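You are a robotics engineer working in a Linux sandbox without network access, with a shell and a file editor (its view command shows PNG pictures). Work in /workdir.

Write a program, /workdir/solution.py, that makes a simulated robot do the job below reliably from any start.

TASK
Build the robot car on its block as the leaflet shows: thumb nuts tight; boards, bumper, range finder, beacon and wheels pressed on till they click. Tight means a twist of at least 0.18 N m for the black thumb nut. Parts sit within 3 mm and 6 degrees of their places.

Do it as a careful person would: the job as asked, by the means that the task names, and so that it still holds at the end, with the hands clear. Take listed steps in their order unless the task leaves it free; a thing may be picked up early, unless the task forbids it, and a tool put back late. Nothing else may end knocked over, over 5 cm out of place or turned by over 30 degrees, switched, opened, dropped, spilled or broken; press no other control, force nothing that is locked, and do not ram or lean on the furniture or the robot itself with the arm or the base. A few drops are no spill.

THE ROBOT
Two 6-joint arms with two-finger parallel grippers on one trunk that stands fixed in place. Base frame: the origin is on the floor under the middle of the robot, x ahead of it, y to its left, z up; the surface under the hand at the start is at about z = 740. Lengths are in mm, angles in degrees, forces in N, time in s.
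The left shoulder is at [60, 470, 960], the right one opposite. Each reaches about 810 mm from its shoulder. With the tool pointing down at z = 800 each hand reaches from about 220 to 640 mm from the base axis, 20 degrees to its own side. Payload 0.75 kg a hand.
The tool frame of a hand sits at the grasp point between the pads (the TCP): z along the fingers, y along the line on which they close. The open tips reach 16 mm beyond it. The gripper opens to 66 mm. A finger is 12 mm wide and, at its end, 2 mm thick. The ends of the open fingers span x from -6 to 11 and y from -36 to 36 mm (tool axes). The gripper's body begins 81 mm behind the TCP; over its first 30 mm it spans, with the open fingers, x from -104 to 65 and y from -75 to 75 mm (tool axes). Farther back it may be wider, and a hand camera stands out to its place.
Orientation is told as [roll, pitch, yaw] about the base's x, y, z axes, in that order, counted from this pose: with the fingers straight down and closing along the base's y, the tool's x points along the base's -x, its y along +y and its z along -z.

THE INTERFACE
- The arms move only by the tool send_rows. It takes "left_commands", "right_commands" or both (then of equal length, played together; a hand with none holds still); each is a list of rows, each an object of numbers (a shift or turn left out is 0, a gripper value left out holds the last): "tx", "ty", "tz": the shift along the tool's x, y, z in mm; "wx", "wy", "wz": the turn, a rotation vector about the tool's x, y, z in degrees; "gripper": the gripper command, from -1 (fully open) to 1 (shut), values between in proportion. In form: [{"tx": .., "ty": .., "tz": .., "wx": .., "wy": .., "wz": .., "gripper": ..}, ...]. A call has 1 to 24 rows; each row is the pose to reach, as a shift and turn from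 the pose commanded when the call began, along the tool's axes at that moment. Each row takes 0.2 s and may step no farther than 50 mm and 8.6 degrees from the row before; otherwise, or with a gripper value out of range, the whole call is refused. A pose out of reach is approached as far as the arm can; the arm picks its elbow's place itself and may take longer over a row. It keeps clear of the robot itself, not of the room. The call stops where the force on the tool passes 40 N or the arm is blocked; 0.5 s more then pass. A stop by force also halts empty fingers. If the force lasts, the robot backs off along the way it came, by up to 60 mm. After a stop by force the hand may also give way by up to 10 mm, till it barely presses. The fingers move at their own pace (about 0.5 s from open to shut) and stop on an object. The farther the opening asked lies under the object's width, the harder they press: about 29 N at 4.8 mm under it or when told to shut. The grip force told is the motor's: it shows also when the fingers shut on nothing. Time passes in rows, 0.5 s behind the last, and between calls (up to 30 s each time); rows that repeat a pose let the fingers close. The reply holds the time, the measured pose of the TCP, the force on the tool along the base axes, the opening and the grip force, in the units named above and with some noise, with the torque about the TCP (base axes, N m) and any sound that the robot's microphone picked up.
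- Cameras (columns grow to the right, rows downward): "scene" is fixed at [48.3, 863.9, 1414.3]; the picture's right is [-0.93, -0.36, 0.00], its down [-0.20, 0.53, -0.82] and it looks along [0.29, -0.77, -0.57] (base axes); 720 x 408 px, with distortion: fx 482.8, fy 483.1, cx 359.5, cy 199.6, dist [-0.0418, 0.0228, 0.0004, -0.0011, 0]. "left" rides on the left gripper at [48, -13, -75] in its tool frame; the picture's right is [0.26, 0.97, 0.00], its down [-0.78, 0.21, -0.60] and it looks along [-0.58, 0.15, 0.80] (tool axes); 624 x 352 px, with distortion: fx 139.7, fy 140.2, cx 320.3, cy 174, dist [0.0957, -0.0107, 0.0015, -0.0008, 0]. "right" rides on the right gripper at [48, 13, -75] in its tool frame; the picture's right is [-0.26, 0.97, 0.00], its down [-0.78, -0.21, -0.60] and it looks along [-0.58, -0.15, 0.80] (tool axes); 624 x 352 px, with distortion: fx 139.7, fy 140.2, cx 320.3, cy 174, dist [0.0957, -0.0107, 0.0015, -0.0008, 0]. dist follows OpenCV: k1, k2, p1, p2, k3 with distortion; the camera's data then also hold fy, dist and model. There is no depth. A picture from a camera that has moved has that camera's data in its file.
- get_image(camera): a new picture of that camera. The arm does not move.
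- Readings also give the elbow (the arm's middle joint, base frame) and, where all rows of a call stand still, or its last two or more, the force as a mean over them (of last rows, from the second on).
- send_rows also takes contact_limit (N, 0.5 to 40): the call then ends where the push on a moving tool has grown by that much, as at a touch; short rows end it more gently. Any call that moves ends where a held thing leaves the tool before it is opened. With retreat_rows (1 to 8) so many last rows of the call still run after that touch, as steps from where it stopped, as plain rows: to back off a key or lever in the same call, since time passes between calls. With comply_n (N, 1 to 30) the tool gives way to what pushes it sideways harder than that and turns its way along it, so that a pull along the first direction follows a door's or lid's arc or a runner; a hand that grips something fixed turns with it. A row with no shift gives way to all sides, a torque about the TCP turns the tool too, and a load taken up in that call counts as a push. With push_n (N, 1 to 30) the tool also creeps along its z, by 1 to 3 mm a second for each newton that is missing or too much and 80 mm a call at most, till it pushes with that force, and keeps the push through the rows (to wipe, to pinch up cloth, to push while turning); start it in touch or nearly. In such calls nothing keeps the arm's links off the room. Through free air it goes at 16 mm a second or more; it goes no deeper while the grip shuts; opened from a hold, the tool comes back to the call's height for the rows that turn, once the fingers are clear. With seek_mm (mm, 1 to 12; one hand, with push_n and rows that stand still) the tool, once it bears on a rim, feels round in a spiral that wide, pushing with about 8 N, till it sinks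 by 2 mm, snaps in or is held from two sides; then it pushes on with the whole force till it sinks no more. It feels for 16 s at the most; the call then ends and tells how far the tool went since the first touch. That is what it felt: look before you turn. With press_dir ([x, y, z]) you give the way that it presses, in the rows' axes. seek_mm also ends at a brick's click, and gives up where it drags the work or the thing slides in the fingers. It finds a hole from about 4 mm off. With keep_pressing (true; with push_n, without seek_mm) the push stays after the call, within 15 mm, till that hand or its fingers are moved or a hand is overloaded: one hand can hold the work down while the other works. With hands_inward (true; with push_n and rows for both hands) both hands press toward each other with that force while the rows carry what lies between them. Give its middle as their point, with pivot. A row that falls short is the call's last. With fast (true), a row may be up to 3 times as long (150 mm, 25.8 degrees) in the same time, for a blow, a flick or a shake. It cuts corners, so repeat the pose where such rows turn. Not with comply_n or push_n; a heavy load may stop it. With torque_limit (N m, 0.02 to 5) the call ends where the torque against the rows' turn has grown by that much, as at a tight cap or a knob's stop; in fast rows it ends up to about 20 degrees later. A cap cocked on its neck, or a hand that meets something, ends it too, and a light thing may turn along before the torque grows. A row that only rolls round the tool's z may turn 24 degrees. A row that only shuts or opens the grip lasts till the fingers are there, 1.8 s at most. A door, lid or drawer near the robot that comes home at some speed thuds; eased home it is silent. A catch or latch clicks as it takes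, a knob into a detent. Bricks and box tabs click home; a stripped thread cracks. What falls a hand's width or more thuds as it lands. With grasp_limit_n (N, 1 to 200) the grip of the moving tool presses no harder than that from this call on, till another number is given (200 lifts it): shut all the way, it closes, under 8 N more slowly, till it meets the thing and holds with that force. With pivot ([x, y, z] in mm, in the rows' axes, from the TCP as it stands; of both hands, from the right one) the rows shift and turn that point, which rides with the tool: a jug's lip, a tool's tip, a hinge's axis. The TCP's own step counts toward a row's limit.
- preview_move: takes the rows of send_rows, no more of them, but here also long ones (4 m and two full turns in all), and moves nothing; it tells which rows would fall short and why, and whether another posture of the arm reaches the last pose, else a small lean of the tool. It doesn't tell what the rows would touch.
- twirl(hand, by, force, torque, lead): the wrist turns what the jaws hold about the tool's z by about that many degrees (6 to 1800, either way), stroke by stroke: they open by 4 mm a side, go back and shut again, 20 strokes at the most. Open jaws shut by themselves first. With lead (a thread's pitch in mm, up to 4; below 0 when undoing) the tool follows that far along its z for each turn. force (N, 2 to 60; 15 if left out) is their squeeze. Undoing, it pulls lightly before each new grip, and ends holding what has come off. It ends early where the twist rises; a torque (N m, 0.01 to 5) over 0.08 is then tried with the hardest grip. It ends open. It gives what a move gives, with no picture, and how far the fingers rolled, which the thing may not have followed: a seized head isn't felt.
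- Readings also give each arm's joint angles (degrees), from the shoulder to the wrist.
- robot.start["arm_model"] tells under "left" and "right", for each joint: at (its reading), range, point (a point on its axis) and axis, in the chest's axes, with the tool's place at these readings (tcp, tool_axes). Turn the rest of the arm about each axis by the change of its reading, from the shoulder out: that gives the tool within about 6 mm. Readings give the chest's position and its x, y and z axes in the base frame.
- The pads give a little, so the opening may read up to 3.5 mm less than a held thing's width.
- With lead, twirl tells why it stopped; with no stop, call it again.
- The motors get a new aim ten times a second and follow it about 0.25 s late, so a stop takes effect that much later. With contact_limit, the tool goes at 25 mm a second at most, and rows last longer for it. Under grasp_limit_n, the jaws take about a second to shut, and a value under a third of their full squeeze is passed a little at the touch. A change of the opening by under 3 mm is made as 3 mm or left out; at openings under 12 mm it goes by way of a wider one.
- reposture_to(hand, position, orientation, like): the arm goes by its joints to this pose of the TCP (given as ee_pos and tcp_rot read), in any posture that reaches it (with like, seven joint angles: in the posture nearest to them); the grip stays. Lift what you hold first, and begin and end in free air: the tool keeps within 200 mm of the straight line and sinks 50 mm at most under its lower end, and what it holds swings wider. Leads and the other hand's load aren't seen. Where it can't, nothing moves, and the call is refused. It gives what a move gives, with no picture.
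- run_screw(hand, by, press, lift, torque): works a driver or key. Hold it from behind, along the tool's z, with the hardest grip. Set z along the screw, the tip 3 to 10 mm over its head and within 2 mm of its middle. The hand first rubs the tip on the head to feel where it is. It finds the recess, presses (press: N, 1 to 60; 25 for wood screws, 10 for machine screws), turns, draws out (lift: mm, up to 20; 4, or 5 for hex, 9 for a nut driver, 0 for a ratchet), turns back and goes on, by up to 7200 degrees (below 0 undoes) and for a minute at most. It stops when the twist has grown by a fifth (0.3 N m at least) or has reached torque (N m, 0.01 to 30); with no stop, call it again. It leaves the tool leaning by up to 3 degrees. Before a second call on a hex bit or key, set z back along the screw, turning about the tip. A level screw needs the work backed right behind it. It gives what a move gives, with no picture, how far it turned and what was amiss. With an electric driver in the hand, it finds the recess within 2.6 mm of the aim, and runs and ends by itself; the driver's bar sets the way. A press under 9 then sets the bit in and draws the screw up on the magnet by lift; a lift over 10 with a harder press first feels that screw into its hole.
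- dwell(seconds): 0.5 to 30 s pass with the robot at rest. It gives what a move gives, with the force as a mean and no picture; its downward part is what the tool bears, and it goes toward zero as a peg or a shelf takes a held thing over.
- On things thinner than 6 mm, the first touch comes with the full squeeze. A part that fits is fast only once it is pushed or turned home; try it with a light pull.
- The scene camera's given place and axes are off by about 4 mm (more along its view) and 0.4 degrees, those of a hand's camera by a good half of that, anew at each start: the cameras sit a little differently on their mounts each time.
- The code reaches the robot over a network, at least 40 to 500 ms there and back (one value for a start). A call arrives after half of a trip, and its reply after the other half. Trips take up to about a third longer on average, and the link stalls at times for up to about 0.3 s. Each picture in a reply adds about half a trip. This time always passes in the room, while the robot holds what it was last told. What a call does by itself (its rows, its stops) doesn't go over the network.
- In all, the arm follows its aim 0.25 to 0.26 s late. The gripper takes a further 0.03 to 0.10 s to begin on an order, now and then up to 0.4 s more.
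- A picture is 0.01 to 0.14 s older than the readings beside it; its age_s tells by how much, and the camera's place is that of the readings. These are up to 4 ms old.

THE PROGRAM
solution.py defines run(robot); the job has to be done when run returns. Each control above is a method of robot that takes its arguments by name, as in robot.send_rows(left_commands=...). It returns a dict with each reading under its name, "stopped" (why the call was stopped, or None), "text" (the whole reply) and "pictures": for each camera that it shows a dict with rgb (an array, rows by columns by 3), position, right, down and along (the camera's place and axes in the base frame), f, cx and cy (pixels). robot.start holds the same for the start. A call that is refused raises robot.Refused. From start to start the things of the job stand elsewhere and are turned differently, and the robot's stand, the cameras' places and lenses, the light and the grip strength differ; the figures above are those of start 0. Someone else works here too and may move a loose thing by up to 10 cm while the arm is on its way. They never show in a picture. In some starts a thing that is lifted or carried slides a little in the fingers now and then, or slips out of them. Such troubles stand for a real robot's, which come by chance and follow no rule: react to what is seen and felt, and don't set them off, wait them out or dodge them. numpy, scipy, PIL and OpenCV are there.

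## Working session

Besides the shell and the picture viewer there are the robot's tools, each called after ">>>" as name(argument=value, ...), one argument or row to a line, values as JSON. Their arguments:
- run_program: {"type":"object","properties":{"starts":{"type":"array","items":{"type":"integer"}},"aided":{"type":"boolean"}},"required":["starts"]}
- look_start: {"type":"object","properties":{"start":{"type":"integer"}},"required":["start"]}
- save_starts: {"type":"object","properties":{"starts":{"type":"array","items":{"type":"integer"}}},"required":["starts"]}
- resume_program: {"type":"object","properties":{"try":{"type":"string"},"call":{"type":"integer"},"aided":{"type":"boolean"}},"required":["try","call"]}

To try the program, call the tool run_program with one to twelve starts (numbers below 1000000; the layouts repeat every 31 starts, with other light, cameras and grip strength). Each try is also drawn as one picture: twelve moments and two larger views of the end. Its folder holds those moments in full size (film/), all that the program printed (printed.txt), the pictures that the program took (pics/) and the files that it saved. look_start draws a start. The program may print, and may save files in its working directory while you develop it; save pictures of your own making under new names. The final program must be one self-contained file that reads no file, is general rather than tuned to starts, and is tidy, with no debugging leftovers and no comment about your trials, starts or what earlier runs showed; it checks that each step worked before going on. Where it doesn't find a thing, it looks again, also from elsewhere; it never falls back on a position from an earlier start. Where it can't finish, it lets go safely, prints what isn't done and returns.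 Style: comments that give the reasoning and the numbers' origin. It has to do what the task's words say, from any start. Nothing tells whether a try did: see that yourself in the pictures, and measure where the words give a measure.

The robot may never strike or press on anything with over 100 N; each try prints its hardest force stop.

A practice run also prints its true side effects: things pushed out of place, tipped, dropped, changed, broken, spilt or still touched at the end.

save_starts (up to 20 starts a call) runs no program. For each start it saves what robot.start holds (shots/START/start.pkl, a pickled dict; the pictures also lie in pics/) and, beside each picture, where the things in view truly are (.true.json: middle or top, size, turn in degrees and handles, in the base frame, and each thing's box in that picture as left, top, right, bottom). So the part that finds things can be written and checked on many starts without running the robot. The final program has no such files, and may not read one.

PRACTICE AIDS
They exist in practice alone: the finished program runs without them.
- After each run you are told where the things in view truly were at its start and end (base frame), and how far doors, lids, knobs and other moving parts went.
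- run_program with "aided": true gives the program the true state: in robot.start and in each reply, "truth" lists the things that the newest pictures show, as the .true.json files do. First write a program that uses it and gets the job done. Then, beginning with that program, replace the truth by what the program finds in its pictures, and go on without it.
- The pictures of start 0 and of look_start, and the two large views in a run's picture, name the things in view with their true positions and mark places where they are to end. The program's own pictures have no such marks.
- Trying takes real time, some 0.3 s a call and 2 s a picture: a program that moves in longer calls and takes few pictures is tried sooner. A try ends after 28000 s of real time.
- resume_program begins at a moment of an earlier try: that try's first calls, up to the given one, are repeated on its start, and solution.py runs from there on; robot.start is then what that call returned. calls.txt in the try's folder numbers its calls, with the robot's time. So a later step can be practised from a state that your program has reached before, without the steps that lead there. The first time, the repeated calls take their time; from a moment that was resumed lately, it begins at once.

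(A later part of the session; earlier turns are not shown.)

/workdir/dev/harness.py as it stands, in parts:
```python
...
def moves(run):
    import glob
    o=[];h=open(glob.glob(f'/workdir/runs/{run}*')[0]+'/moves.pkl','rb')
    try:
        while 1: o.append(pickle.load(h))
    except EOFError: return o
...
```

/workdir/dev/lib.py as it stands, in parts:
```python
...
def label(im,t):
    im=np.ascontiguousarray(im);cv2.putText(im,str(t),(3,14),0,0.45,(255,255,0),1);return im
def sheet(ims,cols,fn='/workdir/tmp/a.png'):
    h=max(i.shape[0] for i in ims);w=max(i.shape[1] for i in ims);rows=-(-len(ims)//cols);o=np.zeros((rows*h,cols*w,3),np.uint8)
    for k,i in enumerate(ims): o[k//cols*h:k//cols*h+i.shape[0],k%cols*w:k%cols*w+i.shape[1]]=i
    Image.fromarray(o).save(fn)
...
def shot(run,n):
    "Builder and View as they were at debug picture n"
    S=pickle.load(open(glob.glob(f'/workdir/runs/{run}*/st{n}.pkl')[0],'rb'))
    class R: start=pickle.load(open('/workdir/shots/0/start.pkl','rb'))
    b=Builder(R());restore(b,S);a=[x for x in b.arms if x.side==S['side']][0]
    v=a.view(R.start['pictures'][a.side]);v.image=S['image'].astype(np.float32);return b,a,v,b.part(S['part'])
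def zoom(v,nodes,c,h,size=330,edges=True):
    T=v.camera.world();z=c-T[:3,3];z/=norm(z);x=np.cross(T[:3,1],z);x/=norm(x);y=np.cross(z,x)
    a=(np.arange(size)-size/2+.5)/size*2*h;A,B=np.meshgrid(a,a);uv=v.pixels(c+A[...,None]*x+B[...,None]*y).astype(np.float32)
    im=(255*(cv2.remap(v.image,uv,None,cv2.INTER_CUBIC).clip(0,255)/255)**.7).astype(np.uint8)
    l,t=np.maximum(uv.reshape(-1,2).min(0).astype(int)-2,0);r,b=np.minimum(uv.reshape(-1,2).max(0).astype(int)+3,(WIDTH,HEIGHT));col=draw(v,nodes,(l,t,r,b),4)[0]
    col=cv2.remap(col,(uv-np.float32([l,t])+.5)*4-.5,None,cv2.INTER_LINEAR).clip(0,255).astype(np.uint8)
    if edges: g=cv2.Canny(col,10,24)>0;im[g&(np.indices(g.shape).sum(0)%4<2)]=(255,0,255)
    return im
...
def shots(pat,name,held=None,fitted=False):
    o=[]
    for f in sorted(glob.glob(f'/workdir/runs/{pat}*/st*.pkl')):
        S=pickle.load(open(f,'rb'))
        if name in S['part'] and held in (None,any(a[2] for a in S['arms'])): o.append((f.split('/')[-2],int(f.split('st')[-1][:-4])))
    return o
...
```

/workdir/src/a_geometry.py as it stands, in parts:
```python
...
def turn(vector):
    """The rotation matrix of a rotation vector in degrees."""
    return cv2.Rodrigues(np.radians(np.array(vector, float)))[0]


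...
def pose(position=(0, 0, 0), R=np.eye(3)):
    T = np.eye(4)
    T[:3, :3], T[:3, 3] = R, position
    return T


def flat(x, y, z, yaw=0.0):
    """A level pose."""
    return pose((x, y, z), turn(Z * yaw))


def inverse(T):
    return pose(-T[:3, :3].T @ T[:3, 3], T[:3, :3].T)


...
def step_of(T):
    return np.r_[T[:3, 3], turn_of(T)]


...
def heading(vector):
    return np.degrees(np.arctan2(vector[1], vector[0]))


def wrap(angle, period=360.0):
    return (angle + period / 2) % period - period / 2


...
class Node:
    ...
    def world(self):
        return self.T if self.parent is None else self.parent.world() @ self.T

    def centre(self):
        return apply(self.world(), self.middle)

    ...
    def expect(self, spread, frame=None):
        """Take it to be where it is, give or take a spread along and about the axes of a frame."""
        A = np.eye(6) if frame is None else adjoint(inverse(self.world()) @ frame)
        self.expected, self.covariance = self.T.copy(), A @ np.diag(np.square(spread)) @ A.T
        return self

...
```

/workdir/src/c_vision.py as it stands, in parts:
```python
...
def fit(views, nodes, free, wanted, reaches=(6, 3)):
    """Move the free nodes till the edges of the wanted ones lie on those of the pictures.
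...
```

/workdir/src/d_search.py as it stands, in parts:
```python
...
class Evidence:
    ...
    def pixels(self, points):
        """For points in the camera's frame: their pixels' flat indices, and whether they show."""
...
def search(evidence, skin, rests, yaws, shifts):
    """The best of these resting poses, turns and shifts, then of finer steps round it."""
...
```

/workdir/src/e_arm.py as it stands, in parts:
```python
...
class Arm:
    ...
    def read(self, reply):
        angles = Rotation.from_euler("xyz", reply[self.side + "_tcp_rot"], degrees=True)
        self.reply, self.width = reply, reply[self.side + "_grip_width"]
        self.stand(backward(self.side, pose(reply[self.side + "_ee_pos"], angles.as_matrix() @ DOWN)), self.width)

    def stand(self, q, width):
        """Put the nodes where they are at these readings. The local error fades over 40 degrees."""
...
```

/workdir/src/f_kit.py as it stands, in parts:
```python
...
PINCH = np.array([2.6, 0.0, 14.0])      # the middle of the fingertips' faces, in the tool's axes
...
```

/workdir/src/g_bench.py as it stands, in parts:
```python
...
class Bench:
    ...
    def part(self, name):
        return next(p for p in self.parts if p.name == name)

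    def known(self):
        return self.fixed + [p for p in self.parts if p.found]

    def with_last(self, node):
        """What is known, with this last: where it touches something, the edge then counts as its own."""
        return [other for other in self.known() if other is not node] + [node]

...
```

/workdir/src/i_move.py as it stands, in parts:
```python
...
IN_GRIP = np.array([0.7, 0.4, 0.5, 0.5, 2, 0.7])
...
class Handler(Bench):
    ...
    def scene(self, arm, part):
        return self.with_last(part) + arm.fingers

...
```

```bash
cd /workdir && grep -n -A200 "leg motor clamp" runs/047_start7/notes.txt | grep -E "leg|placed|peck|lowered|see|checkpoint" | cut -c1-150 | head -70; ls runs/047_start7 | grep -v -E "^(st|ov|cp)"
```

```text
104:leg motor clamp left 16.74 False lean [36, 36] [0. 0. 7.] slant 0 
106-  #124 see 0.49/185 block 0.00 tool [0.0 -0.0 0.0 -0.0 -0.0 0.0] part [-0.0 0.1 0.0 0.0 0.0 0.2]
107-  #126 see 0.39/216 block 0.00 tool [-0.0 0.1 0.0 -0.0 -0.0 0.0] part [-0.3 0.1 -0.0 0.0 0.0 -0.1]
110-  #131 see 0.28/257 block 0.00 tool [0.0 0.0 0.0 0.0 0.0 0.0] part [-0.2 -0.5 0.0 0.2 0.0 0.0]
111-  #134 see 0.30/255 block 0.52 tool [0.1 0.1 -0.0 -0.0 0.0 -0.0] part [0.4 -0.2 -0.0 1.2 -0.1 -0.4]
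112-  #138 see 0.24/190 block 0.63 tool [0.1 -0.1 0.1 0.0 0.0 0.0] part [1.4 0.4 0.0 -0.0 0.0 1.2]
113:leg motor clamp right 9.33 True lean [42, 42] [ 0. 12.  7.] slant 0 
115-  #142 see 0.44/138 block 0.00 tool [-0.0 0.0 -0.0 -0.0 0.0 0.0] part [0.0 -0.1 -0.0 -0.0 0.0 -0.0]
116-  #144 see 0.32/161 block 0.00 tool [0.1 0.1 -0.1 -0.0 0.0 -0.0] part [-0.7 -0.7 -0.0 -0.0 -0.0 -0.7]
119-  #150 see 0.39/174 block 0.00 tool [0.0 0.0 0.0 0.0 0.0 0.0] part [-0.2 -0.3 0.3 0.0 0.2 0.8]
120-  #152 see 0.32/171 cell  0.55 tool [0.9 -0.1 -0.2 0.1 0.1 0.0] part [0.0 -0.0 -0.0 0.0 0.0 0.1]
121-  #154 see 0.29/170 cell  0.51 tool [0.3 -0.1 -0.3 0.0 -0.0 0.1] part [0.1 0.0 -0.1 0.0 0.0 -0.0]
122-peck [0 0 0] [ 0.4   1.99 32.96]
123-lowered -1.06
124-  #159 see 0.44/134 chass 0.31 tool [-0.1 -0.2 0.3 0.0 -0.1 -0.0] part [1.2 -0.1 -0.1 0.0 0.0 -2.9]
125-placed motor clamp 0.44 else 0.42 -0.33 1.75
126-== checkpoint 159 motor clamp
127-leg bumper right 5.82 True lean [24, 24] [ -2. -12.  13.] slant 0 
129-  #162 see 0.47/148 block 0.00 tool [0.0 0.0 0.0 0.0 0.0 -0.0] part [0.0 -0.0 0.0 0.0 0.0 0.0]
130-  #164 see 0.51/163 block 0.00 tool [0.0 0.0 0.0 0.0 0.0 -0.0] part [0.2 0.0 0.0 -0.0 0.0 -0.2]
133-  #171 see 0.55/181 block 0.00 tool [0.0 0.0 0.0 0.0 0.0 0.0] part [0.2 -0.0 0.1 0.6 -0.0 0.5]
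135-  #173 see 0.50/166 chass 0.25 tool [0.3 -0.1 -0.3 0.2 -0.0 0.2] part [-0.1 -0.1 -0.2 -0.7 -0.1 0.1]
136-  #175 see 0.47/176 chass 0.24 tool [-0.0 0.1 -0.1 0.0 -0.0 0.0] part [-0.1 -0.1 -0.0 -0.1 -0.0 -0.1]
137-peck [0 0 0] [-0.32  0.65  1.36]
142-  #184 see 0.49/143 chass 0.29 tool [-0.3 0.4 0.1 -0.0 0.0 -0.1] part [-1.0 -0.0 -0.0 -0.0 -0.0 0.6]
143-placed bumper 0.49 else 0.49 5.64 0.47
144-== checkpoint 184 bumper
145-leg driver board left 9.11 False lean [0, 0] [0.  0.  5.5] slant 0 
147-  #187 see 0.53/280 block 0.00 tool [-0.0 -0.0 -0.5 0.0 0.0 0.0] part [0.1 0.1 -0.2 0.0 -0.0 0.1]
148-  #189 see 0.53/359 block 0.00 tool [0.0 -0.0 -0.2 -0.0 0.0 -0.0] part [0.2 0.1 -0.1 0.0 -0.0 -0.4]
151-  #194 see 0.48/417 block 0.00 tool [0.0 0.0 0.0 0.0 0.0 0.0] part [0.6 0.4 0.2 -0.3 -0.0 0.1]
152-  #196 see 0.50/408 bumpe 0.64 tool [0.3 0.3 0.7 0.1 -0.1 -0.1] part [0.0 0.0 -0.0 -0.1 0.1 0.2]
153-  #200 see 0.55/296 bumpe 0.68 tool [-0.1 -0.0 -0.2 -0.0 -0.0 -0.0] part [-0.7 -0.6 -0.2 -0.0 -0.0 -0.3]
154-leg driver board right 4.97 True lean [6, 6] [0.  0.  5.5] slant 0 
156-  #203 see 0.52/283 bumpe 0.66 tool [0.2 -0.2 0.4 -0.0 -0.0 0.0] part [-0.3 -0.1 -0.2 -0.0 -0.0 -0.0]
157-  #205 see 0.51/372 bumpe 0.58 tool [-0.2 -0.0 0.3 0.0 -0.1 0.0] part [-0.1 -0.3 -0.2 0.0 0.0 -0.2]
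160-  #214 see 0.49/408 bumpe 0.57 tool [0.1 -0.0 0.4 -0.0 -0.0 0.0] part [0.3 -0.3 0.5 0.2 0.1 0.0]
161-  #216 see 0.49/370 chass 0.37 tool [0.2 0.4 -0.3 0.0 -0.0 0.1] part [-0.1 0.0 0.1 0.0 -0.3 -0.0]
162-  #218 see 0.46/346 cell  0.53 tool [-0.2 0.1 0.1 0.1 -0.0 0.0] part [-0.1 0.0 0.1 -0.0 -0.5 -0.0]
163-peck [0 0 0] [0.47 0.54 0.72]
166-  #225 see 0.46/268 chass 0.46 tool [1.0 0.2 -0.3 -0.0 0.0 0.1] part [-0.3 -0.0 -0.1 0.0 -0.0 -0.2]
167-placed driver board 0.46 else 0.43 -0.93 0.05
168-== checkpoint 225 driver board
169-leg long spacer left 5.23 True lean [30, 30] [ 0.  0. 28.] slant 0 
171-  #228 see 0.45/63 bumpe 0.55 tool [0.8 -0.4 1.0 0.1 -0.0 -0.0] part [1.2 0.6 -0.0 -0.0 0.0 0.1]
172-  #230 see 0.52/70 drive 0.34 tool [0.0 -0.2 0.4 0.1 -0.1 0.0] part [-0.2 0.2 -0.1 0.0 0.0 -0.0]
175-  #236 see 0.56/74 drive 0.36 tool [0.1 -0.2 0.2 0.0 -0.1 -0.1] part [0.3 -0.0 -0.5 -0.0 0.4 -0.0]
180-seek long spacer 1.00 0.16 [419.  78. 760.] -0.01
181-seek long spacer 0.85 0.41 [430.  77. 748.] 0.00
182-seek askew 0.44 [428.  74. 758.] 8.44
183-seek long spacer 0.85 0.30 [433.  75. 748.] 0.00
184-seek askew 0.39 [430.  77. 748.] -0.21
185-seek long spacer 0.85 0.13 [429.  69. 760.] -0.00
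186-leg long spacer left 9.74 False lean [6, 6] [ 0.  0. 28.] slant 0 
188-  #251 see 0.47/82 block 0.46 tool [0.3 -0.4 -0.1 -0.0 0.0 0.0] part [-0.0 -0.4 0.2 -0.1 -0.0 0.0]
189-  #253 see 0.32/98 block 0.49 tool [0.2 0.1 0.1 -0.0 0.0 -0.0] part [-0.0 -0.4 0.2 -0.3 0.0 0.0]
192-  #258 see 0.35/105 block 0.29 tool [0.2 -0.2 -0.1 -0.0 -0.0 0.0] part [-0.2 -0.0 -0.7 -0.1 2.6 -0.0]
193-  #260 see 0.42/99 block 0.61 tool [0.1 1.3 0.9 0.1 -0.0 -0.0] part [-0.0 0.1 -0.2 0.1 0.1 -0.0]
194-  #264 see 0.43/84 block 0.45 tool [0.2 0.5 0.8 -0.1 0.0 0.0] part [-0.0 -1.1 0.3 -0.9 -0.0 -0.0]
195-leg long spacer left 6.11 True lean [30, 60] [ 0.  0. 28.] slant 0 
197-  #266 see 0.50/75 block 0.62 tool [0.6 0.6 0.1 -0.0 -0.0 -0.1] part [-0.0 0.6 0.8 0.1 0.0 -0.0]
198-  #268 see 0.52/92 block 0.71 tool [0.1 -0.2 0.1 -0.0 -0.1 -0.0] part [-0.1 0.2 -0.3 0.0 0.0 -0.0]
201-  #274 see 0.39/87 block 0.70 tool [0.0 0.1 0.1 0.0 -0.0 0.0] part [0.0 -0.1 -0.5 -0.3 1.6 -0.1]
202-  #276 see 0.43/60 cell  0.62 tool [-0.5 -0.1 -0.3 -0.0 -0.0 0.0] part [0.0 -0.0 -0.1 0.0 -0.0 -0.0]
203-  #278 see 0.49/63 cell  0.63 tool [-0.1 -0.1 -0.1 -0.0 0.0 0.0] part [-0.0 -0.0 -0.0 -0.0 -0.0 -0.0]
204-peck [0 0 0] [-0.5  -0.86 49.75]
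205-lowered 1.03
206-  #283 see 0.33/46 chass 0.44 tool [-0.5 -0.4 -0.3 -0.0 0.1 0.1] part [0.0 0.0 -0.0 -0.0 0.0 -0.1]
207-placed long spacer 0.33 else 0.42 -1.89 0.00
208-== checkpoint 283 long spacer
calls.txt
film
film.png
log.txt
moves.pkl
notes.txt
pics
printed.txt
solution.py
```

```bash
cd /workdir && cat > tmp/w.py <<'E'
exec(open('/workdir/dev/lib.py').read())
ims=[]
for f in sorted(glob.glob('runs/047_start7/st*.pkl'),key=lambda f:int(f.split('st')[-1][:-4])):
    n=int(f.split('st')[-1][:-4])
    if not 152<=n<=345: continue
    b,a,v,_=shot('047_start7',n);p=b.part('motor clamp');T=p.T;r=[]
    uv=v.pixels(p.centre())
    if not (0<uv[0]<624 and 0<uv[1]<352): continue
    for y in (-6,-3,0,3):
        p.T=T@flat(0,0,0,y);p.expect((.7,.7,.3,.2,.2,6),pose(p.centre()))
        g=fit([v],b.with_last(p)+a.fingers,[p],[p],(6,4,3))[p];r.append((round(g[0],2),g[1],round(wrap(heading(p.world()[:3,0]),180),1)))
    print(n,max(r))
    if n in (154,159,225,283) or 300<n<312: p.T=T;ims.append(label(zoom(v,b.known(),p.centre(),65,300),n))
sheet(ims[:6],3)
E
python tmp/w.py
```

```text
152 (np.float64(0.32), 172, np.float64(-1.0))
154 (np.float64(0.32), 176, np.float64(-1.2))
159 (np.float64(0.44), 136, np.float64(-3.0))
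173 (np.float64(0.4), 257, np.float64(-3.3))
175 (np.float64(0.41), 242, np.float64(-3.6))
184 (np.float64(0.44), 254, np.float64(-3.7))
187 (np.float64(0.0), 0, np.float64(0.1))
189 (np.float64(0.0), 0, np.float64(0.1))
194 (np.float64(0.0), 0, np.float64(0.1))
196 (np.float64(0.41), 63, np.float64(-6.0))
200 (np.float64(0.41), 68, np.float64(-4.5))
203 (np.float64(0.35), 70, np.float64(-3.6))
205 (np.float64(0.48), 67, np.float64(-4.5))
214 (np.float64(0.44), 63, np.float64(-0.8))
216 (np.float64(0.44), 151, np.float64(-2.5))
218 (np.float64(0.42), 156, np.float64(-1.9))
225 (np.float64(0.43), 146, np.float64(-3.0))
228 (np.float64(0.0), 0, np.float64(0.1))
230 (np.float64(0.0), 0, np.float64(0.1))
236 (np.float64(0.01), 4, np.float64(-5.8))
251 (np.float64(0.41), 102, np.float64(-3.7))
253 (np.float64(0.42), 106, np.float64(-1.7))
258 (np.float64(0.43), 96, np.float64(-4.4))
276 (np.float64(0.52), 144, np.float64(-3.3))
278 (np.float64(0.51), 150, np.float64(-3.7))
283 (np.float64(0.44), 160, np.float64(-2.8))
286 (np.float64(0.0), 0, np.float64(0.1))
288 (np.float64(0.0), 0, np.float64(0.1))
294 (np.float64(0.0), 0, np.float64(0.1))
296 (np.float64(0.0), 0, np.float64(0.1))
300 (np.float64(0.25), 5, np.float64(-5.8))
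313 (np.float64(0.39), 276, np.float64(-3.1))
315 (np.float64(0.36), 284, np.float64(-2.9))
320 (np.float64(0.35), 220, np.float64(-5.4))
322 (np.float64(0.49), 37, np.float64(-6.4))
324 (np.float64(0.51), 35, np.float64(-5.9))
331 (np.float64(0.52), 35, np.float64(-6.6))
333 (np.float64(0.47), 51, np.float64(-3.6))
335 (np.float64(0.46), 53, np.float64(-3.7))
337 (np.float64(0.32), 45, np.float64(-3.5))
340 (np.float64(0.37), 43, np.float64(-3.8))
344 (np.float64(0.33), 26, np.float64(-4.0))
```

View /workdir/tmp/a.png

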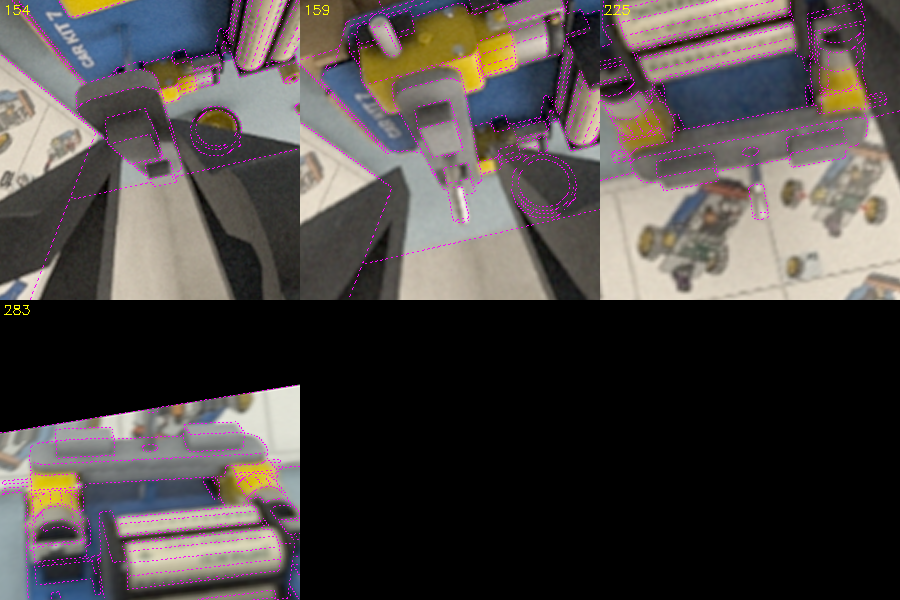

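```bash
cd /workdir && cat > tmp/w.py <<'E'
exec(open('/workdir/dev/lib.py').read())
for run in sorted(os.path.basename(r) for r in glob.glob('runs/04[5-7]*')):
    s=shots(run,'motor clamp')
    L=open(f'runs/{run}/notes.txt').read()
    m=re.search(r'checkpoint (\d+) motor clamp',L)
    if not m: continue
    end=int(m[1]);n=max(k for r,k in s if k<end);b,a,v,p=shot(run,n);o=[]
    seat=b.seat(p)
    for mv in moves(run):
        if n-2<mv['n']<end and mv['side']==a.side:
            a.stand(mv['q'],20);T=inverse(seat)@p.world();o.append(f"{T[:3,3].round(1)} yaw {wrap(heading(T[:3,0]),180):.1f}")
    b,a,v,p=shot(run,end);T=p.T;r=[]
    for y in (-3,0,3):
        p.T=T@flat(0,0,0,y);p.expect((.7,.7,.3,.2,.2,6),pose(p.centre()))
        g=fit([v],b.with_last(p)+a.fingers,[p],[p],(6,4,3))[p];r.append((round(g[0],2),round(wrap(heading(p.world()[:3,0]),180),1)))
    print(run,re.findall(r'leg motor clamp (.*)',L)[-1],'\n   ',' | '.join(o[-4:-1]),'=>',max(r)[1])
E
python tmp/w.py
```

```text
045_start1 right 9.40 True lean [48, 48] [ 0. 12.  7.] 
    [-0.9  1.  31.3] yaw 0.0 | [ 0.4  1.3 -0.2] yaw 0.1 | [ 0.9  1.7 -1.5] yaw 0.0 => -0.1
045_start3 right 9.86 True lean [48, 48] [ 0. 12.  7.] 
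    [-0.8 -2.  24.7] yaw -0.2 | [ 0.1 -0.9  1. ] yaw -0.3 | [ 0.1 -0.8  1. ] yaw -0.3 => -0.3
045_start4 right 9.60 True lean [48, 48] [ 0. 12.  7.] 
    [-0.6 -0.5 28. ] yaw -0.0 | [-0.4 -0.3  0.8] yaw -0.3 | [-0.6 -0.2  1.1] yaw -0.2 => 1.6
045_start5 left 9.09 True lean [42, 42] [ 0. 12.  7.] 
    [-0.8  0.8 30.1] yaw -0.0 | [-1.4 -0.1  0.2] yaw -0.1 | [-2.  -0.1  0.3] yaw -0.2 => -0.5
046_start2 left 8.60 True lean [42, 42] [  0. -12.   7.] 
    [-0.9  1.6 27.2] yaw 0.2 | [-0.9  1.7 -1.6] yaw 0.1 | [-1.1  1.3 -1.9] yaw -0.2 => -0.1
046_start7 right 7.88 True lean [42, 42] [0. 0. 7.] 
    [-0.9 -0.9 28.6] yaw -0.0 | [-0.7 -0.6  0.2] yaw -0.1 | [-2.3  0.2 -3. ] yaw 0.2 => 0.2
046_start8 left 10.09 True lean [48, 48] [  0. -12.   7.] 
    [-0.5  1.3 28.5] yaw -0.0 | [-0.6  1.5 -0.8] yaw 0.2 | [-1.5  2.  -5.3] yaw 0.0 => -0.7
047_start2 left 8.62 True lean [42, 42] [  0. -12.   7.] slant 0  
    [-0.6  1.  30.7] yaw -0.1 | [-1.1  1.6 -2.1] yaw 0.0 | [-1.   1.8 -3.3] yaw -0.1 => -0.1
047_start7 right 9.33 True lean [42, 42] [ 0. 12.  7.] slant 0  
    [ 0.4  2.  33. ] yaw 0.1 | [ 0.   1.6 -1.1] yaw -0.0 | [-1.7  1.4 -6.3] yaw 0.0 => -2.8
047_start8 left 10.16 True lean [48, 48] [  0. -12.   7.] slant 0  
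    [ 0.2  0.8 27.8] yaw -0.0 | [-0.2  0.8 -0.3] yaw 0.2 | [-0.7  2.6 -7.7] yaw 0.2 => -0.1
```

```bash
cd /workdir && awk '/leg controller/{on=1} /checkpoint.*controller/{on=0} on' runs/047_start2/notes.txt | grep -v "^seek" | cut -c1-130 | head -120
```

```text
leg controller board right 11.58 False lean [0, 0] [0. 0. 6.] slant 0 
there? controller board 0.59 else 0.53 0.59 0.01 0.01
  #586 see 0.55/394 deck 0.59 tool [0.5 -0.0 -0.1 0.1 -0.0 -0.0] part [0.1 -0.5 -0.1 0.1 0.0 0.1]
  #588 see 0.47/512 deck 0.24 tool [-0.0 -0.1 0.1 -0.0 0.0 0.0] part [-0.2 -0.2 0.0 0.1 0.0 -0.0]
gripping controller board [-0.67 -0.79 -0.41]
width 58.90 60.60
  #597 see 0.42/552 deck 0.29 tool [0.1 -0.0 -0.1 -0.0 -0.0 -0.0] part [-0.1 0.3 0.2 0.6 0.3 -0.0]
  #599 see 0.44/559 block 0.36 tool [0.1 -0.8 0.5 0.0 -0.1 -0.1] part [0.0 0.0 0.1 -0.3 0.2 -0.0]
  #603 see 0.52/399 block 0.27 tool [0.1 0.1 -0.1 0.0 -0.1 -0.0] part [-0.6 1.8 -0.3 0.0 0.0 0.5]
leg controller board left 7.87 True lean [24, 24] [ 0. 20.  6.] slant 0 
there? controller board 0.55 else 0.49 0.55 0.03 0.02
  #606 see 0.53/304 block 0.62 tool [0.3 -0.0 -0.1 0.0 0.0 -0.1] part [-0.0 0.2 -0.2 -0.0 -0.0 0.1]
  #608 see 0.52/350 block 0.62 tool [0.1 0.1 -0.3 0.0 -0.0 -0.0] part [0.2 -0.2 -0.2 0.0 -0.0 0.0]
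gripping controller board [-0.32 -0.7   0.59]
width 58.90 60.60
  #614 see 0.51/378 block 0.57 tool [0.1 0.1 0.1 0.0 -0.0 -0.1] part [-0.4 -0.6 0.6 0.2 -0.3 -0.5]
  #616 see 0.47/425 deck 0.34 tool [-1.0 -0.2 -0.2 0.0 0.1 -0.4] part [0.0 -0.0 0.0 -0.1 -0.0 0.0]
  #618 see 0.48/434 deck 0.36 tool [-0.3 0.0 0.1 -0.1 0.0 -0.2] part [0.0 -0.0 0.0 -0.0 -0.0 0.0]
peck [0 0 0] [ 0.05 -0.21  0.79]
press 9 0 None [8.0, -9.6, 12.4]
press 13 0 None [-3.3, -1.4, 13.8]
press 17 0 None [7.5, -11.7, 19.9]
press 21 0 None [6.3, -11.7, 23.1]
  #625 see 0.38/422 deck 0.39 tool [-0.0 0.2 -0.3 0.0 0.1 -0.2] part [0.2 0.2 0.3 -1.1 0.3 0.4]
peck [0 0 0] [1.   0.73 0.68]
peck [1.02 0.59 0.  ] [0.53 0.02 0.42]
  #634 see 0.38/426 deck 0.38 tool [-0.4 0.0 -0.1 -0.1 0.1 -0.3] part [0.0 -0.0 0.2 -0.4 0.2 0.2]
peck [-1.02 -0.59  0.  ] [-0.69  1.4   0.73]
press 9 0 None [15.5, -13.5, 11.0]
press 13 0 None [-5.0, -1.7, 14.4]
press 17 0 None [11.0, -13.9, 18.8]
press 21 0 None [1.2, -8.4, 23.0]
  #641 see 0.36/432 deck 0.40 tool [-0.1 -0.3 -0.4 -0.0 0.1 -0.2] part [0.1 0.1 0.2 -0.6 0.1 0.2]
peck [0.   1.18 0.  ] [0.5  0.42 0.32]
peck [-0.   -1.18  0.  ] [ 0.61 -2.02  0.58]
  #650 see 0.37/424 deck 0.40 tool [-0.5 0.1 -0.3 -0.1 0.1 -0.4] part [0.0 -0.0 0.2 -0.4 0.1 0.1]
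peck [-1.02  0.59  0.  ] [-0.41  1.35  1.  ]
peck [ 1.02 -0.59  0.  ] [0.13 0.32 0.69]
press 9 0 None [-4.0, 0.8, 11.3]
press 13 0 None [8.9, -10.6, 17.9]
press 17 0 None [12.8, -15.8, 21.5]
press 21 0 None [0.6, -7.2, 22.1]
  #660 see 0.36/426 deck 0.40 tool [-0.1 -0.0 -0.3 -0.0 0.1 -0.2] part [0.0 0.1 0.1 -0.4 0.1 0.1]
peck [0 0 1] [ 0.51 -0.7   0.36]
  #666 see 0.37/439 deck 0.40 tool [-0.4 -0.0 -0.3 -0.1 0.1 -0.2] part [0.0 -0.0 0.2 -0.4 0.0 0.0]
peck [ 0  0 -1] [ 0.33 -1.16  1.21]
peck [ 2.06  0.6  -1.  ] [ 4.04 -0.68  5.4 ]
peck [-1.8   1.16  0.  ] [-0.21  0.57  0.38]
press 9 0 None [13.4, -11.4, 14.8]
press 13 0 None [-7.2, 1.0, 15.0]
press 17 0 None [17.7, -18.1, 23.1]
press 21 0 stopped in row 4 (left hand): the force on the tool passed i [18.7, -13.9, -0.5]
  #679 see 0.38/421 deck 0.40 tool [-0.3 -0.0 -0.5 0.0 0.1 -0.3] part [0.0 -0.1 0.1 -0.1 0.0 -0.0]
  #682 see 0.37/420 deck 0.40 tool [-0.2 -0.0 -0.0 -0.1 0.1 -0.2] part [0.0 -0.0 0.2 -0.4 0.0 0.0]
peck [ 0.31 -2.12  1.  ] [ 0.29 -1.96  1.14]
peck [ 1.4   1.62 -1.  ] [3.37 1.11 4.1 ]
peck [-2.14  0.    0.  ] [-0.51  0.38  0.06]
  #692 see 0.48/429 deck 0.42 tool [-0.4 -0.1 -0.2 -0.1 0.1 -0.3] part [-0.0 -0.7 0.3 0.4 -0.2 -0.2]
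peck [ 1.4  -1.62  1.  ] [ 1.35 -2.34  2.6 ]
press 9 0 None [5.1, -7.4, 13.5]
press 13 0 None [-8.1, 2.1, 14.7]
press 17 0 None [12.3, -14.1, 20.4]
press 21 0 stopped in row 4 (left hand): the force on the tool passed i [12.9, -9.1, 0.6]
  #699 see 0.41/421 deck 0.43 tool [0.1 -0.3 -0.5 0.0 0.1 -0.2] part [0.0 0.4 0.8 -2.1 0.0 0.1]
peck [ 0.31  2.12 -1.  ] [-0.37  0.06  0.81]
peck [-1.8  -1.16  0.  ] [-0.57 -0.05  0.34]
  #708 see 0.45/437 deck 0.43 tool [-0.2 -0.0 -0.1 -0.1 0.1 -0.3] part [0.0 -0.1 0.7 -1.4 0.0 0.0]
peck [ 2.06 -0.6   1.  ] [ 2.69 -3.11  3.41]
peck [-0.89  1.95 -1.  ] [-0.26  0.09  0.16]
press 9 0 None [-7.3, 2.1, 12.3]
press 13 0 None [-9.1, 2.7, 16.4]
press 17 0 None [17.5, -18.2, 24.4]
press 21 0 None [7.9, -11.7, 25.2]
  #718 see 0.45/436 deck 0.42 tool [-0.1 -0.0 -0.5 0.0 0.1 -0.3] part [0.1 0.2 0.8 -2.0 0.0 0.1]
peck [-0.89 -1.95  0.  ] [-1.73 -2.01  4.09]
TROUBLE the controller board doesn't go in
  #725 see 0.50/402 block 0.59 tool [0.6 -0.2 0.1 0.0 -0.0 -0.1] part [-0.0 -0.1 0.0 0.5 0.3 -0.1]
  #729 see 0.53/325 block 0.57 tool [-0.2 0.0 -0.2 0.0 -0.0 -0.0] part [-0.2 -0.8 -0.2 -0.0 -0.0 -0.1]
glance right 0.43 [ 0.92  1.29  0.71 -0.2   0.02  0.11]
glance right 0.22 [ 0.26 -0.7   0.05  0.11  0.02  0.04]
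glance right 0.26 [-0.66 -0.16 -0.31 -0.16 -0.13  0.01]
leg controller board left 8.00 True lean [24, 24] [ 0. 20.  6.] slant 0 
there? controller board 0.59 else 0.53 0.58 0.13 0.07
  #740 see 0.56/297 block 0.62 tool [0.3 -0.0 0.1 0.1 -0.0 -0.1] part [-0.1 0.3 -0.1 0.0 -0.0 0.1]
  #742 see 0.53/362 block 0.62 tool [0.1 0.0 0.1 0.0 -0.0 -0.0] part [0.0 -0.1 0.0 0.0 -0.0 -0.1]
gripping controller board [-0.84 -0.25 -0.02]
width 58.90 60.60
  #748 see 0.52/390 block 0.58 tool [0.2 0.2 -0.0 0.0 -0.0 -0.0] part [-0.3 -0.5 0.3 0.1 -0.2 -0.0]
  #750 see 0.48/445 deck 0.38 tool [-0.9 -0.1 -0.5 -0.0 0.0 -0.4] part [0.0 -0.0 0.1 -0.1 -0.1 -0.1]
  #752 see 0.49/438 deck 0.40 tool [0.2 -0.2 0.0 -0.1 0.0 -0.1] part [0.0 -0.0 -0.0 0.0 -0.0 0.0]
peck [0 0 0] [-0.05 -0.11  0.61]
press 9 1 None [-1.6, -1.2, 10.7]
  #758 see 0.52/321 deck 0.50 tool [-0.3 0.1 -0.5 -0.1 0.0 -0.2] part [0.7 -0.4 -0.2 0.0 0.0 -0.2]
placed controller board 0.52 else 0.54 -0.93 0.14
```

```bash
cd /workdir && awk '/leg rear nut/{on=1} /checkpoint.*controller/{on=0} on' runs/047_start8/notes.txt | grep -v "^seek" | cut -c1-150 | head -120
```

```text
leg rear nut left 5.62 True lean [36, 36] [ 0.  0. 10.] slant 0 
there? rear nut 0.80 else 0.62 0.81 0.05 0.01
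  #350 see 0.80/58 block 0.50 tool [0.2 0.3 0.0 -0.1 -0.0 0.0] part [-0.3 0.4 -0.0 -0.0 0.0 -1.1]
  #352 see 0.80/72 block 0.52 tool [-0.1 0.1 0.1 -0.0 0.0 -0.0] part [0.3 0.2 -0.0 -0.0 0.0 0.1]
gripping rear nut [ 0.41 -0.22 -0.35]
width 24.60 25.40
  #356 see 0.75/67 block 0.47 tool [-0.1 0.1 0.1 -0.0 0.0 0.0] part [0.3 0.1 0.3 -0.0 0.8 -0.0]
  #358 see 0.78/49 deck 0.66 tool [0.7 0.2 -0.3 -0.0 0.1 -0.0] part [-0.1 0.0 -0.2 -0.0 0.0 0.0]
  #360 see 0.80/50 deck 0.66 tool [-0.0 -0.0 -0.3 0.0 0.0 -0.1] part [-0.0 0.0 -0.1 -0.0 -0.1 0.0]
peck [0 0 0] [ 0.61 -0.8  12.55]
peck [0 0 0] [-0.82  0.14  4.75]
lowered 4.60
  #368 see 0.73/50 deck 0.73 tool [0.3 0.1 -0.3 -0.0 0.0 -0.0] part [-0.9 0.1 -0.2 -0.0 -0.0 -0.0]
placed rear nut 0.73 else 0.76 0.39 0.00
stroke left 42.00 -352 -388 5.78
36 None 5.78 25.00 [0.08] [-0.46  0.14  0.24]
36 None 5.68 24.60 [0.07] [-0.26  0.16 -0.11]
36 None 5.58 24.30 [0.09] [-0.25  0.35  0.56]
36 None 5.48 24.60 [0.07] [-0.46  0.    0.18]
36 None 5.38 25.00 [0.14] [-0.28 -0.32  0.67]
36 None 5.28 24.60 [0.04] [-0.07 -0.36 -0.04]
36 None 5.18 24.60 [0.06] [ 0.13 -0.4   0.57]
36 None 5.08 24.30 [0.03] [ 0.07 -0.01  0.22]
36 None 4.98 24.30 [0.1] [-0.5   0.02 -0.11]
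36 None 4.88 24.60 [0.08] [ 0.33 -0.    0.45]
36 None 4.78 25.00 [0.08] [ 0.17 -0.05  0.99]
36 None 4.68 24.30 [0.06] [0.23 0.21 0.44]
36 None 4.58 24.30 [0.09] [0.55 0.08 0.49]
36 None 4.48 24.60 [0.13] [ 0.45  0.4  -0.12]
36 None 4.38 24.60 [0.06] [0.05 0.08 0.15]
36 None 4.28 25.00 [0.09] [0.05 0.29 0.24]
36 None 4.18 24.60 [0.05] [-0.34 -0.15  1.01]
36 None 4.08 24.30 [0.05] [ 0.43  0.32 -0.18]
36 None 3.98 24.30 [0.05] [-0.01 -0.24  0.37]
36 None 3.88 24.60 [0.13] [ 1.01 -0.15  0.06]
36 None 3.78 24.60 [0.06] [-0.    0.3   0.16]
36 None 3.68 24.30 [0.06] [ 0.43  0.21 -0.11]
36 None 3.58 24.30 [0.08] [0.81 0.13 0.75]
36 None 3.48 24.60 [0.03] [ 0.12 -0.4   0.07]
36 None 3.38 25.00 [0.09] [-0.02 -0.54  0.7 ]
36 None 3.28 24.60 [0.11] [0.18 0.22 0.25]
36 None 3.18 24.60 [0.1] [ 0.55 -0.52  0.87]
36 None 3.08 24.30 [0.09] [0.27 0.   0.29]
36 None 2.98 24.60 [0.08] [ 0.24 -0.03  0.32]
36 None 2.88 24.60 [0.09] [ 0.16  0.23 -0.15]
36 None 2.78 25.00 [0.08] [0.06 0.   0.56]
36 None 2.68 24.30 [0.14] [-0.53  0.28 -0.01]
36 None 2.58 24.30 [0.1] [-0.14 -0.23  1.26]
36 None 2.48 24.60 [-0.04] [ 0.68 -0.14  0.92]
36 None 2.38 25.00 [0.1] [-0.42 -0.05 -0.83]
36 None 2.28 24.60 [0.08] [ 0.33 -0.44  0.33]
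36 None 2.18 24.30 [0.12] [0.13 0.17 0.22]
36 None 2.08 24.30 [0.09] [0.15 0.   0.4 ]
36 None 1.98 24.60 [0.09] [ 0.62 -0.08  0.33]
36 None 1.88 25.00 [0.07] [0.04 0.23 0.55]
36 None 1.78 24.60 [0.09] [0.15 0.13 0.55]
36 stopped in row 10 (left hand): the torque grew by the amount asked; th 1.68 24.30 [nan] [ 0.13 -0.09  0.7 ]
36 None 1.68 31.40 [ 0.14 -0.09  0.08] [ 0.02  0.44 -0.51]
36 None 1.68 24.30 [0.07 0.13 0.12] [0.11 0.09 0.78]
36 None 1.58 24.60 [0.17 0.14 0.09] [-0.12  0.15 -0.88]
36 None 1.48 25.00 [0.15 0.12 0.09] [ 0.29 -0.3   1.  ]
36 None 1.38 24.60 [0.15 0.13 0.02] [-0.01 -0.46  0.29]
36 None 1.28 24.30 [0.18 0.17 0.1 ] [-0.14 -0.17  0.21]
36 None 1.18 24.60 [0.16 0.05 0.09] [-0.4  -0.07 -0.23]
36 None 1.08 25.00 [-0.01  0.18  0.09] [0.28 0.49 0.5 ]
36 None 0.98 24.60 [0.17 0.14 0.06] [0.1  0.49 0.53]
36 None 0.88 24.30 [0.2  0.16 0.09] [ 0.33  0.15 -0.02]
36 None 0.78 24.30 [0.16 0.17 0.1 ] [-0.08  0.24  0.17]
36 None 0.68 24.60 [0.18 0.05 0.06] [-0.06  0.38  0.19]
36 None 0.58 25.00 [0.16 0.1  0.1 ] [0.69 0.4  0.83]
36 None 0.48 24.60 [ 0.17  0.15 -0.01] [-0.1   0.66 -0.57]
36 None 0.38 24.30 [0.18 0.15 0.08] [ 0.02 -0.15  0.57]
36 None 0.28 24.60 [0.19 0.14 0.11] [0.42 0.38 0.44]
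36 None 0.18 24.60 [0.17 0.18 0.08] [0.15 0.35 1.13]
twists [0.   0.   0.22 0.23 0.21 0.22 0.26 0.14 0.27 0.23 0.25 0.26 0.14 0.19 0.24 0.24 0.23 0.27]
  #535 see 0.62/72 deck 0.67 tool [-0.8 -0.6 -0.0 0.0 -0.1 0.0] part [-0.5 -0.4 -0.0 0.0 -0.0 0.2]
placed rear nut 0.62 else 0.64 -0.66 0.00
== checkpoint 535 rear nut
leg controller board right 11.37 True lean [48, 48] [  0. -20.   6.] slant 0 
there? controller board 0.57 else 0.35 0.58 0.14 0.19
  #538 see 0.57/195 deck 0.60 tool [0.0 0.2 -0.1 -0.0 0.0 -0.0] part [-0.3 -0.0 -0.0 -0.0 -0.0 0.1]
  #540 see 0.54/225 deck 0.62 tool [0.1 0.1 -0.1 -0.0 -0.0 -0.0] part [0.0 -0.3 0.0 -0.0 -0.0 0.3]
gripping controller board [-0.97  1.76 -0.91]
width 58.90 60.60
  #547 see 0.45/219 deck 0.62 tool [-0.1 -0.0 -0.1 0.0 -0.0 0.0] part [-0.1 0.7 0.9 -0.7 -0.3 0.1]
  #549 see 0.38/270 deck 0.49 tool [0.5 0.3 -1.0 -0.0 0.0 0.2] part [0.0 0.1 0.1 -0.2 0.0 -0.0]
  #551 see 0.37/264 deck 0.43 tool [-0.1 -0.1 -0.0 -0.0 0.1 0.0] part [0.0 0.1 0.1 0.0 0.1 -0.0]
peck [0 0 0] [0.49 0.03 2.03]
press 9 1 None [14.6, 13.7, 16.4]
  #557 see 0.48/232 deck 0.58 tool [-0.6 -0.4 -0.0 -0.0 -0.1 -0.1] part [-0.1 1.4 0.5 -0.1 -0.0 -0.2]
placed controller board 0.48 else 0.56 0.88 0.33
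```

```bash
cd /workdir && cat > tmp/w.py <<'E'
exec(open('/workdir/dev/lib.py').read())
ims=[]
b,a,v,p=shot('047_start2',618);T0=p.T
for n in (618,625,634,641,660,682,699,718,725):
    b,a,v,p=shot('047_start2',n);was=p.T;pinch=a.tool.T@pose(PINCH);nodes=b.scene(a,p);r=[]
    f=lambda T:step_of(inverse(pose(PINCH))@T@inverse(T0)@pose(PINCH)).round(1)
    if n in (618,641,718): ims.append(label(zoom(v,nodes,p.centre(),60,330),n))
    for ang in range(-15,16,3):
        p.T=pose(PINCH)@pose(R=turn(Y*ang))@inverse(pose(PINCH))@T0;p.expect(IN_GRIP*1.5,pinch)
        r.append((fit([v],nodes,[p],[p],(5,3))[p][0],p.T))
    g,p.T=max(r,key=lambda x:x[0]);print(n,f(was),'best',round(g,2),f(p.T),np.round([x[0] for x in r],2))
    if n in (618,641,718): ims.append(label(zoom(v,nodes,p.centre(),60,330),'best'))
sheet(ims[::2]+ims[1::2],3)
E
python tmp/w.py
```

```text
618 [ 0. -0.  0.  0.  0.  0.] best 0.49 [-0.  -0.   0.  -0.2 -0.1 -0. ] [0.19 0.21 0.39 0.46 0.48 0.49 0.48 0.49 0.47 0.14 0.13]
625 [ 0.2 -0.   0.   0.1 -1.1 -0.5] best 0.5 [-0.9  0.  -0.   0.2 -5.7 -1. ] [0.24 0.5  0.49 0.49 0.5  0.48 0.46 0.35 0.17 0.15 0.15]
634 [ 0.1 -0.1  0.   0.1 -1.6 -0.8] best 0.48 [-1.  -0.  -0.   0.2 -5.8 -1.1] [0.24 0.48 0.48 0.48 0.48 0.47 0.44 0.35 0.14 0.12 0.11]
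641 [ 0.1 -0.1  0.   0.2 -2.1 -1. ] best 0.49 [-1.   0.  -0.1  0.4 -7.  -1.2] [0.23 0.49 0.47 0.49 0.49 0.46 0.41 0.35 0.14 0.12 0.12]
660 [ 0.1 -0.1  0.   0.2 -2.9 -1.3] best 0.48 [-1.1 -0.  -0.1  0.4 -8.1 -1.3] [0.23 0.48 0.47 0.46 0.47 0.37 0.35 0.35 0.12 0.11 0.11]
682 [-0.2 -0.1 -0.1  0.3 -3.8 -1.4] best 0.49 [-1.1 -0.  -0.3  0.2 -7.9 -1.2] [0.23 0.49 0.48 0.48 0.47 0.42 0.35 0.34 0.13 0.11 0.11]
699 [-0.8  0.  -0.4  0.2 -5.6 -1.2] best 0.49 [-1.3 -0.  -0.5  0.1 -7.9 -1.1] [0.27 0.49 0.49 0.48 0.47 0.37 0.37 0.37 0.16 0.15 0.15]
718 [-1.1  0.  -0.7  0.2 -8.9 -1.3] best 0.48 [ -1.4  -0.   -0.5   0.3 -10.1  -1.3] [0.36 0.46 0.47 0.48 0.36 0.36 0.35 0.34 0.13 0.13 0.1 ]
725 [-1.2  0.  -0.8  0.4 -8.5 -1.3] best 0.5 [-1.1 -0.  -0.8  0.4 -8.1 -1.2] [0.27 0.5  0.5  0.5  0.49 0.39 0.36 0.36 0.17 0.16 0.12]
```

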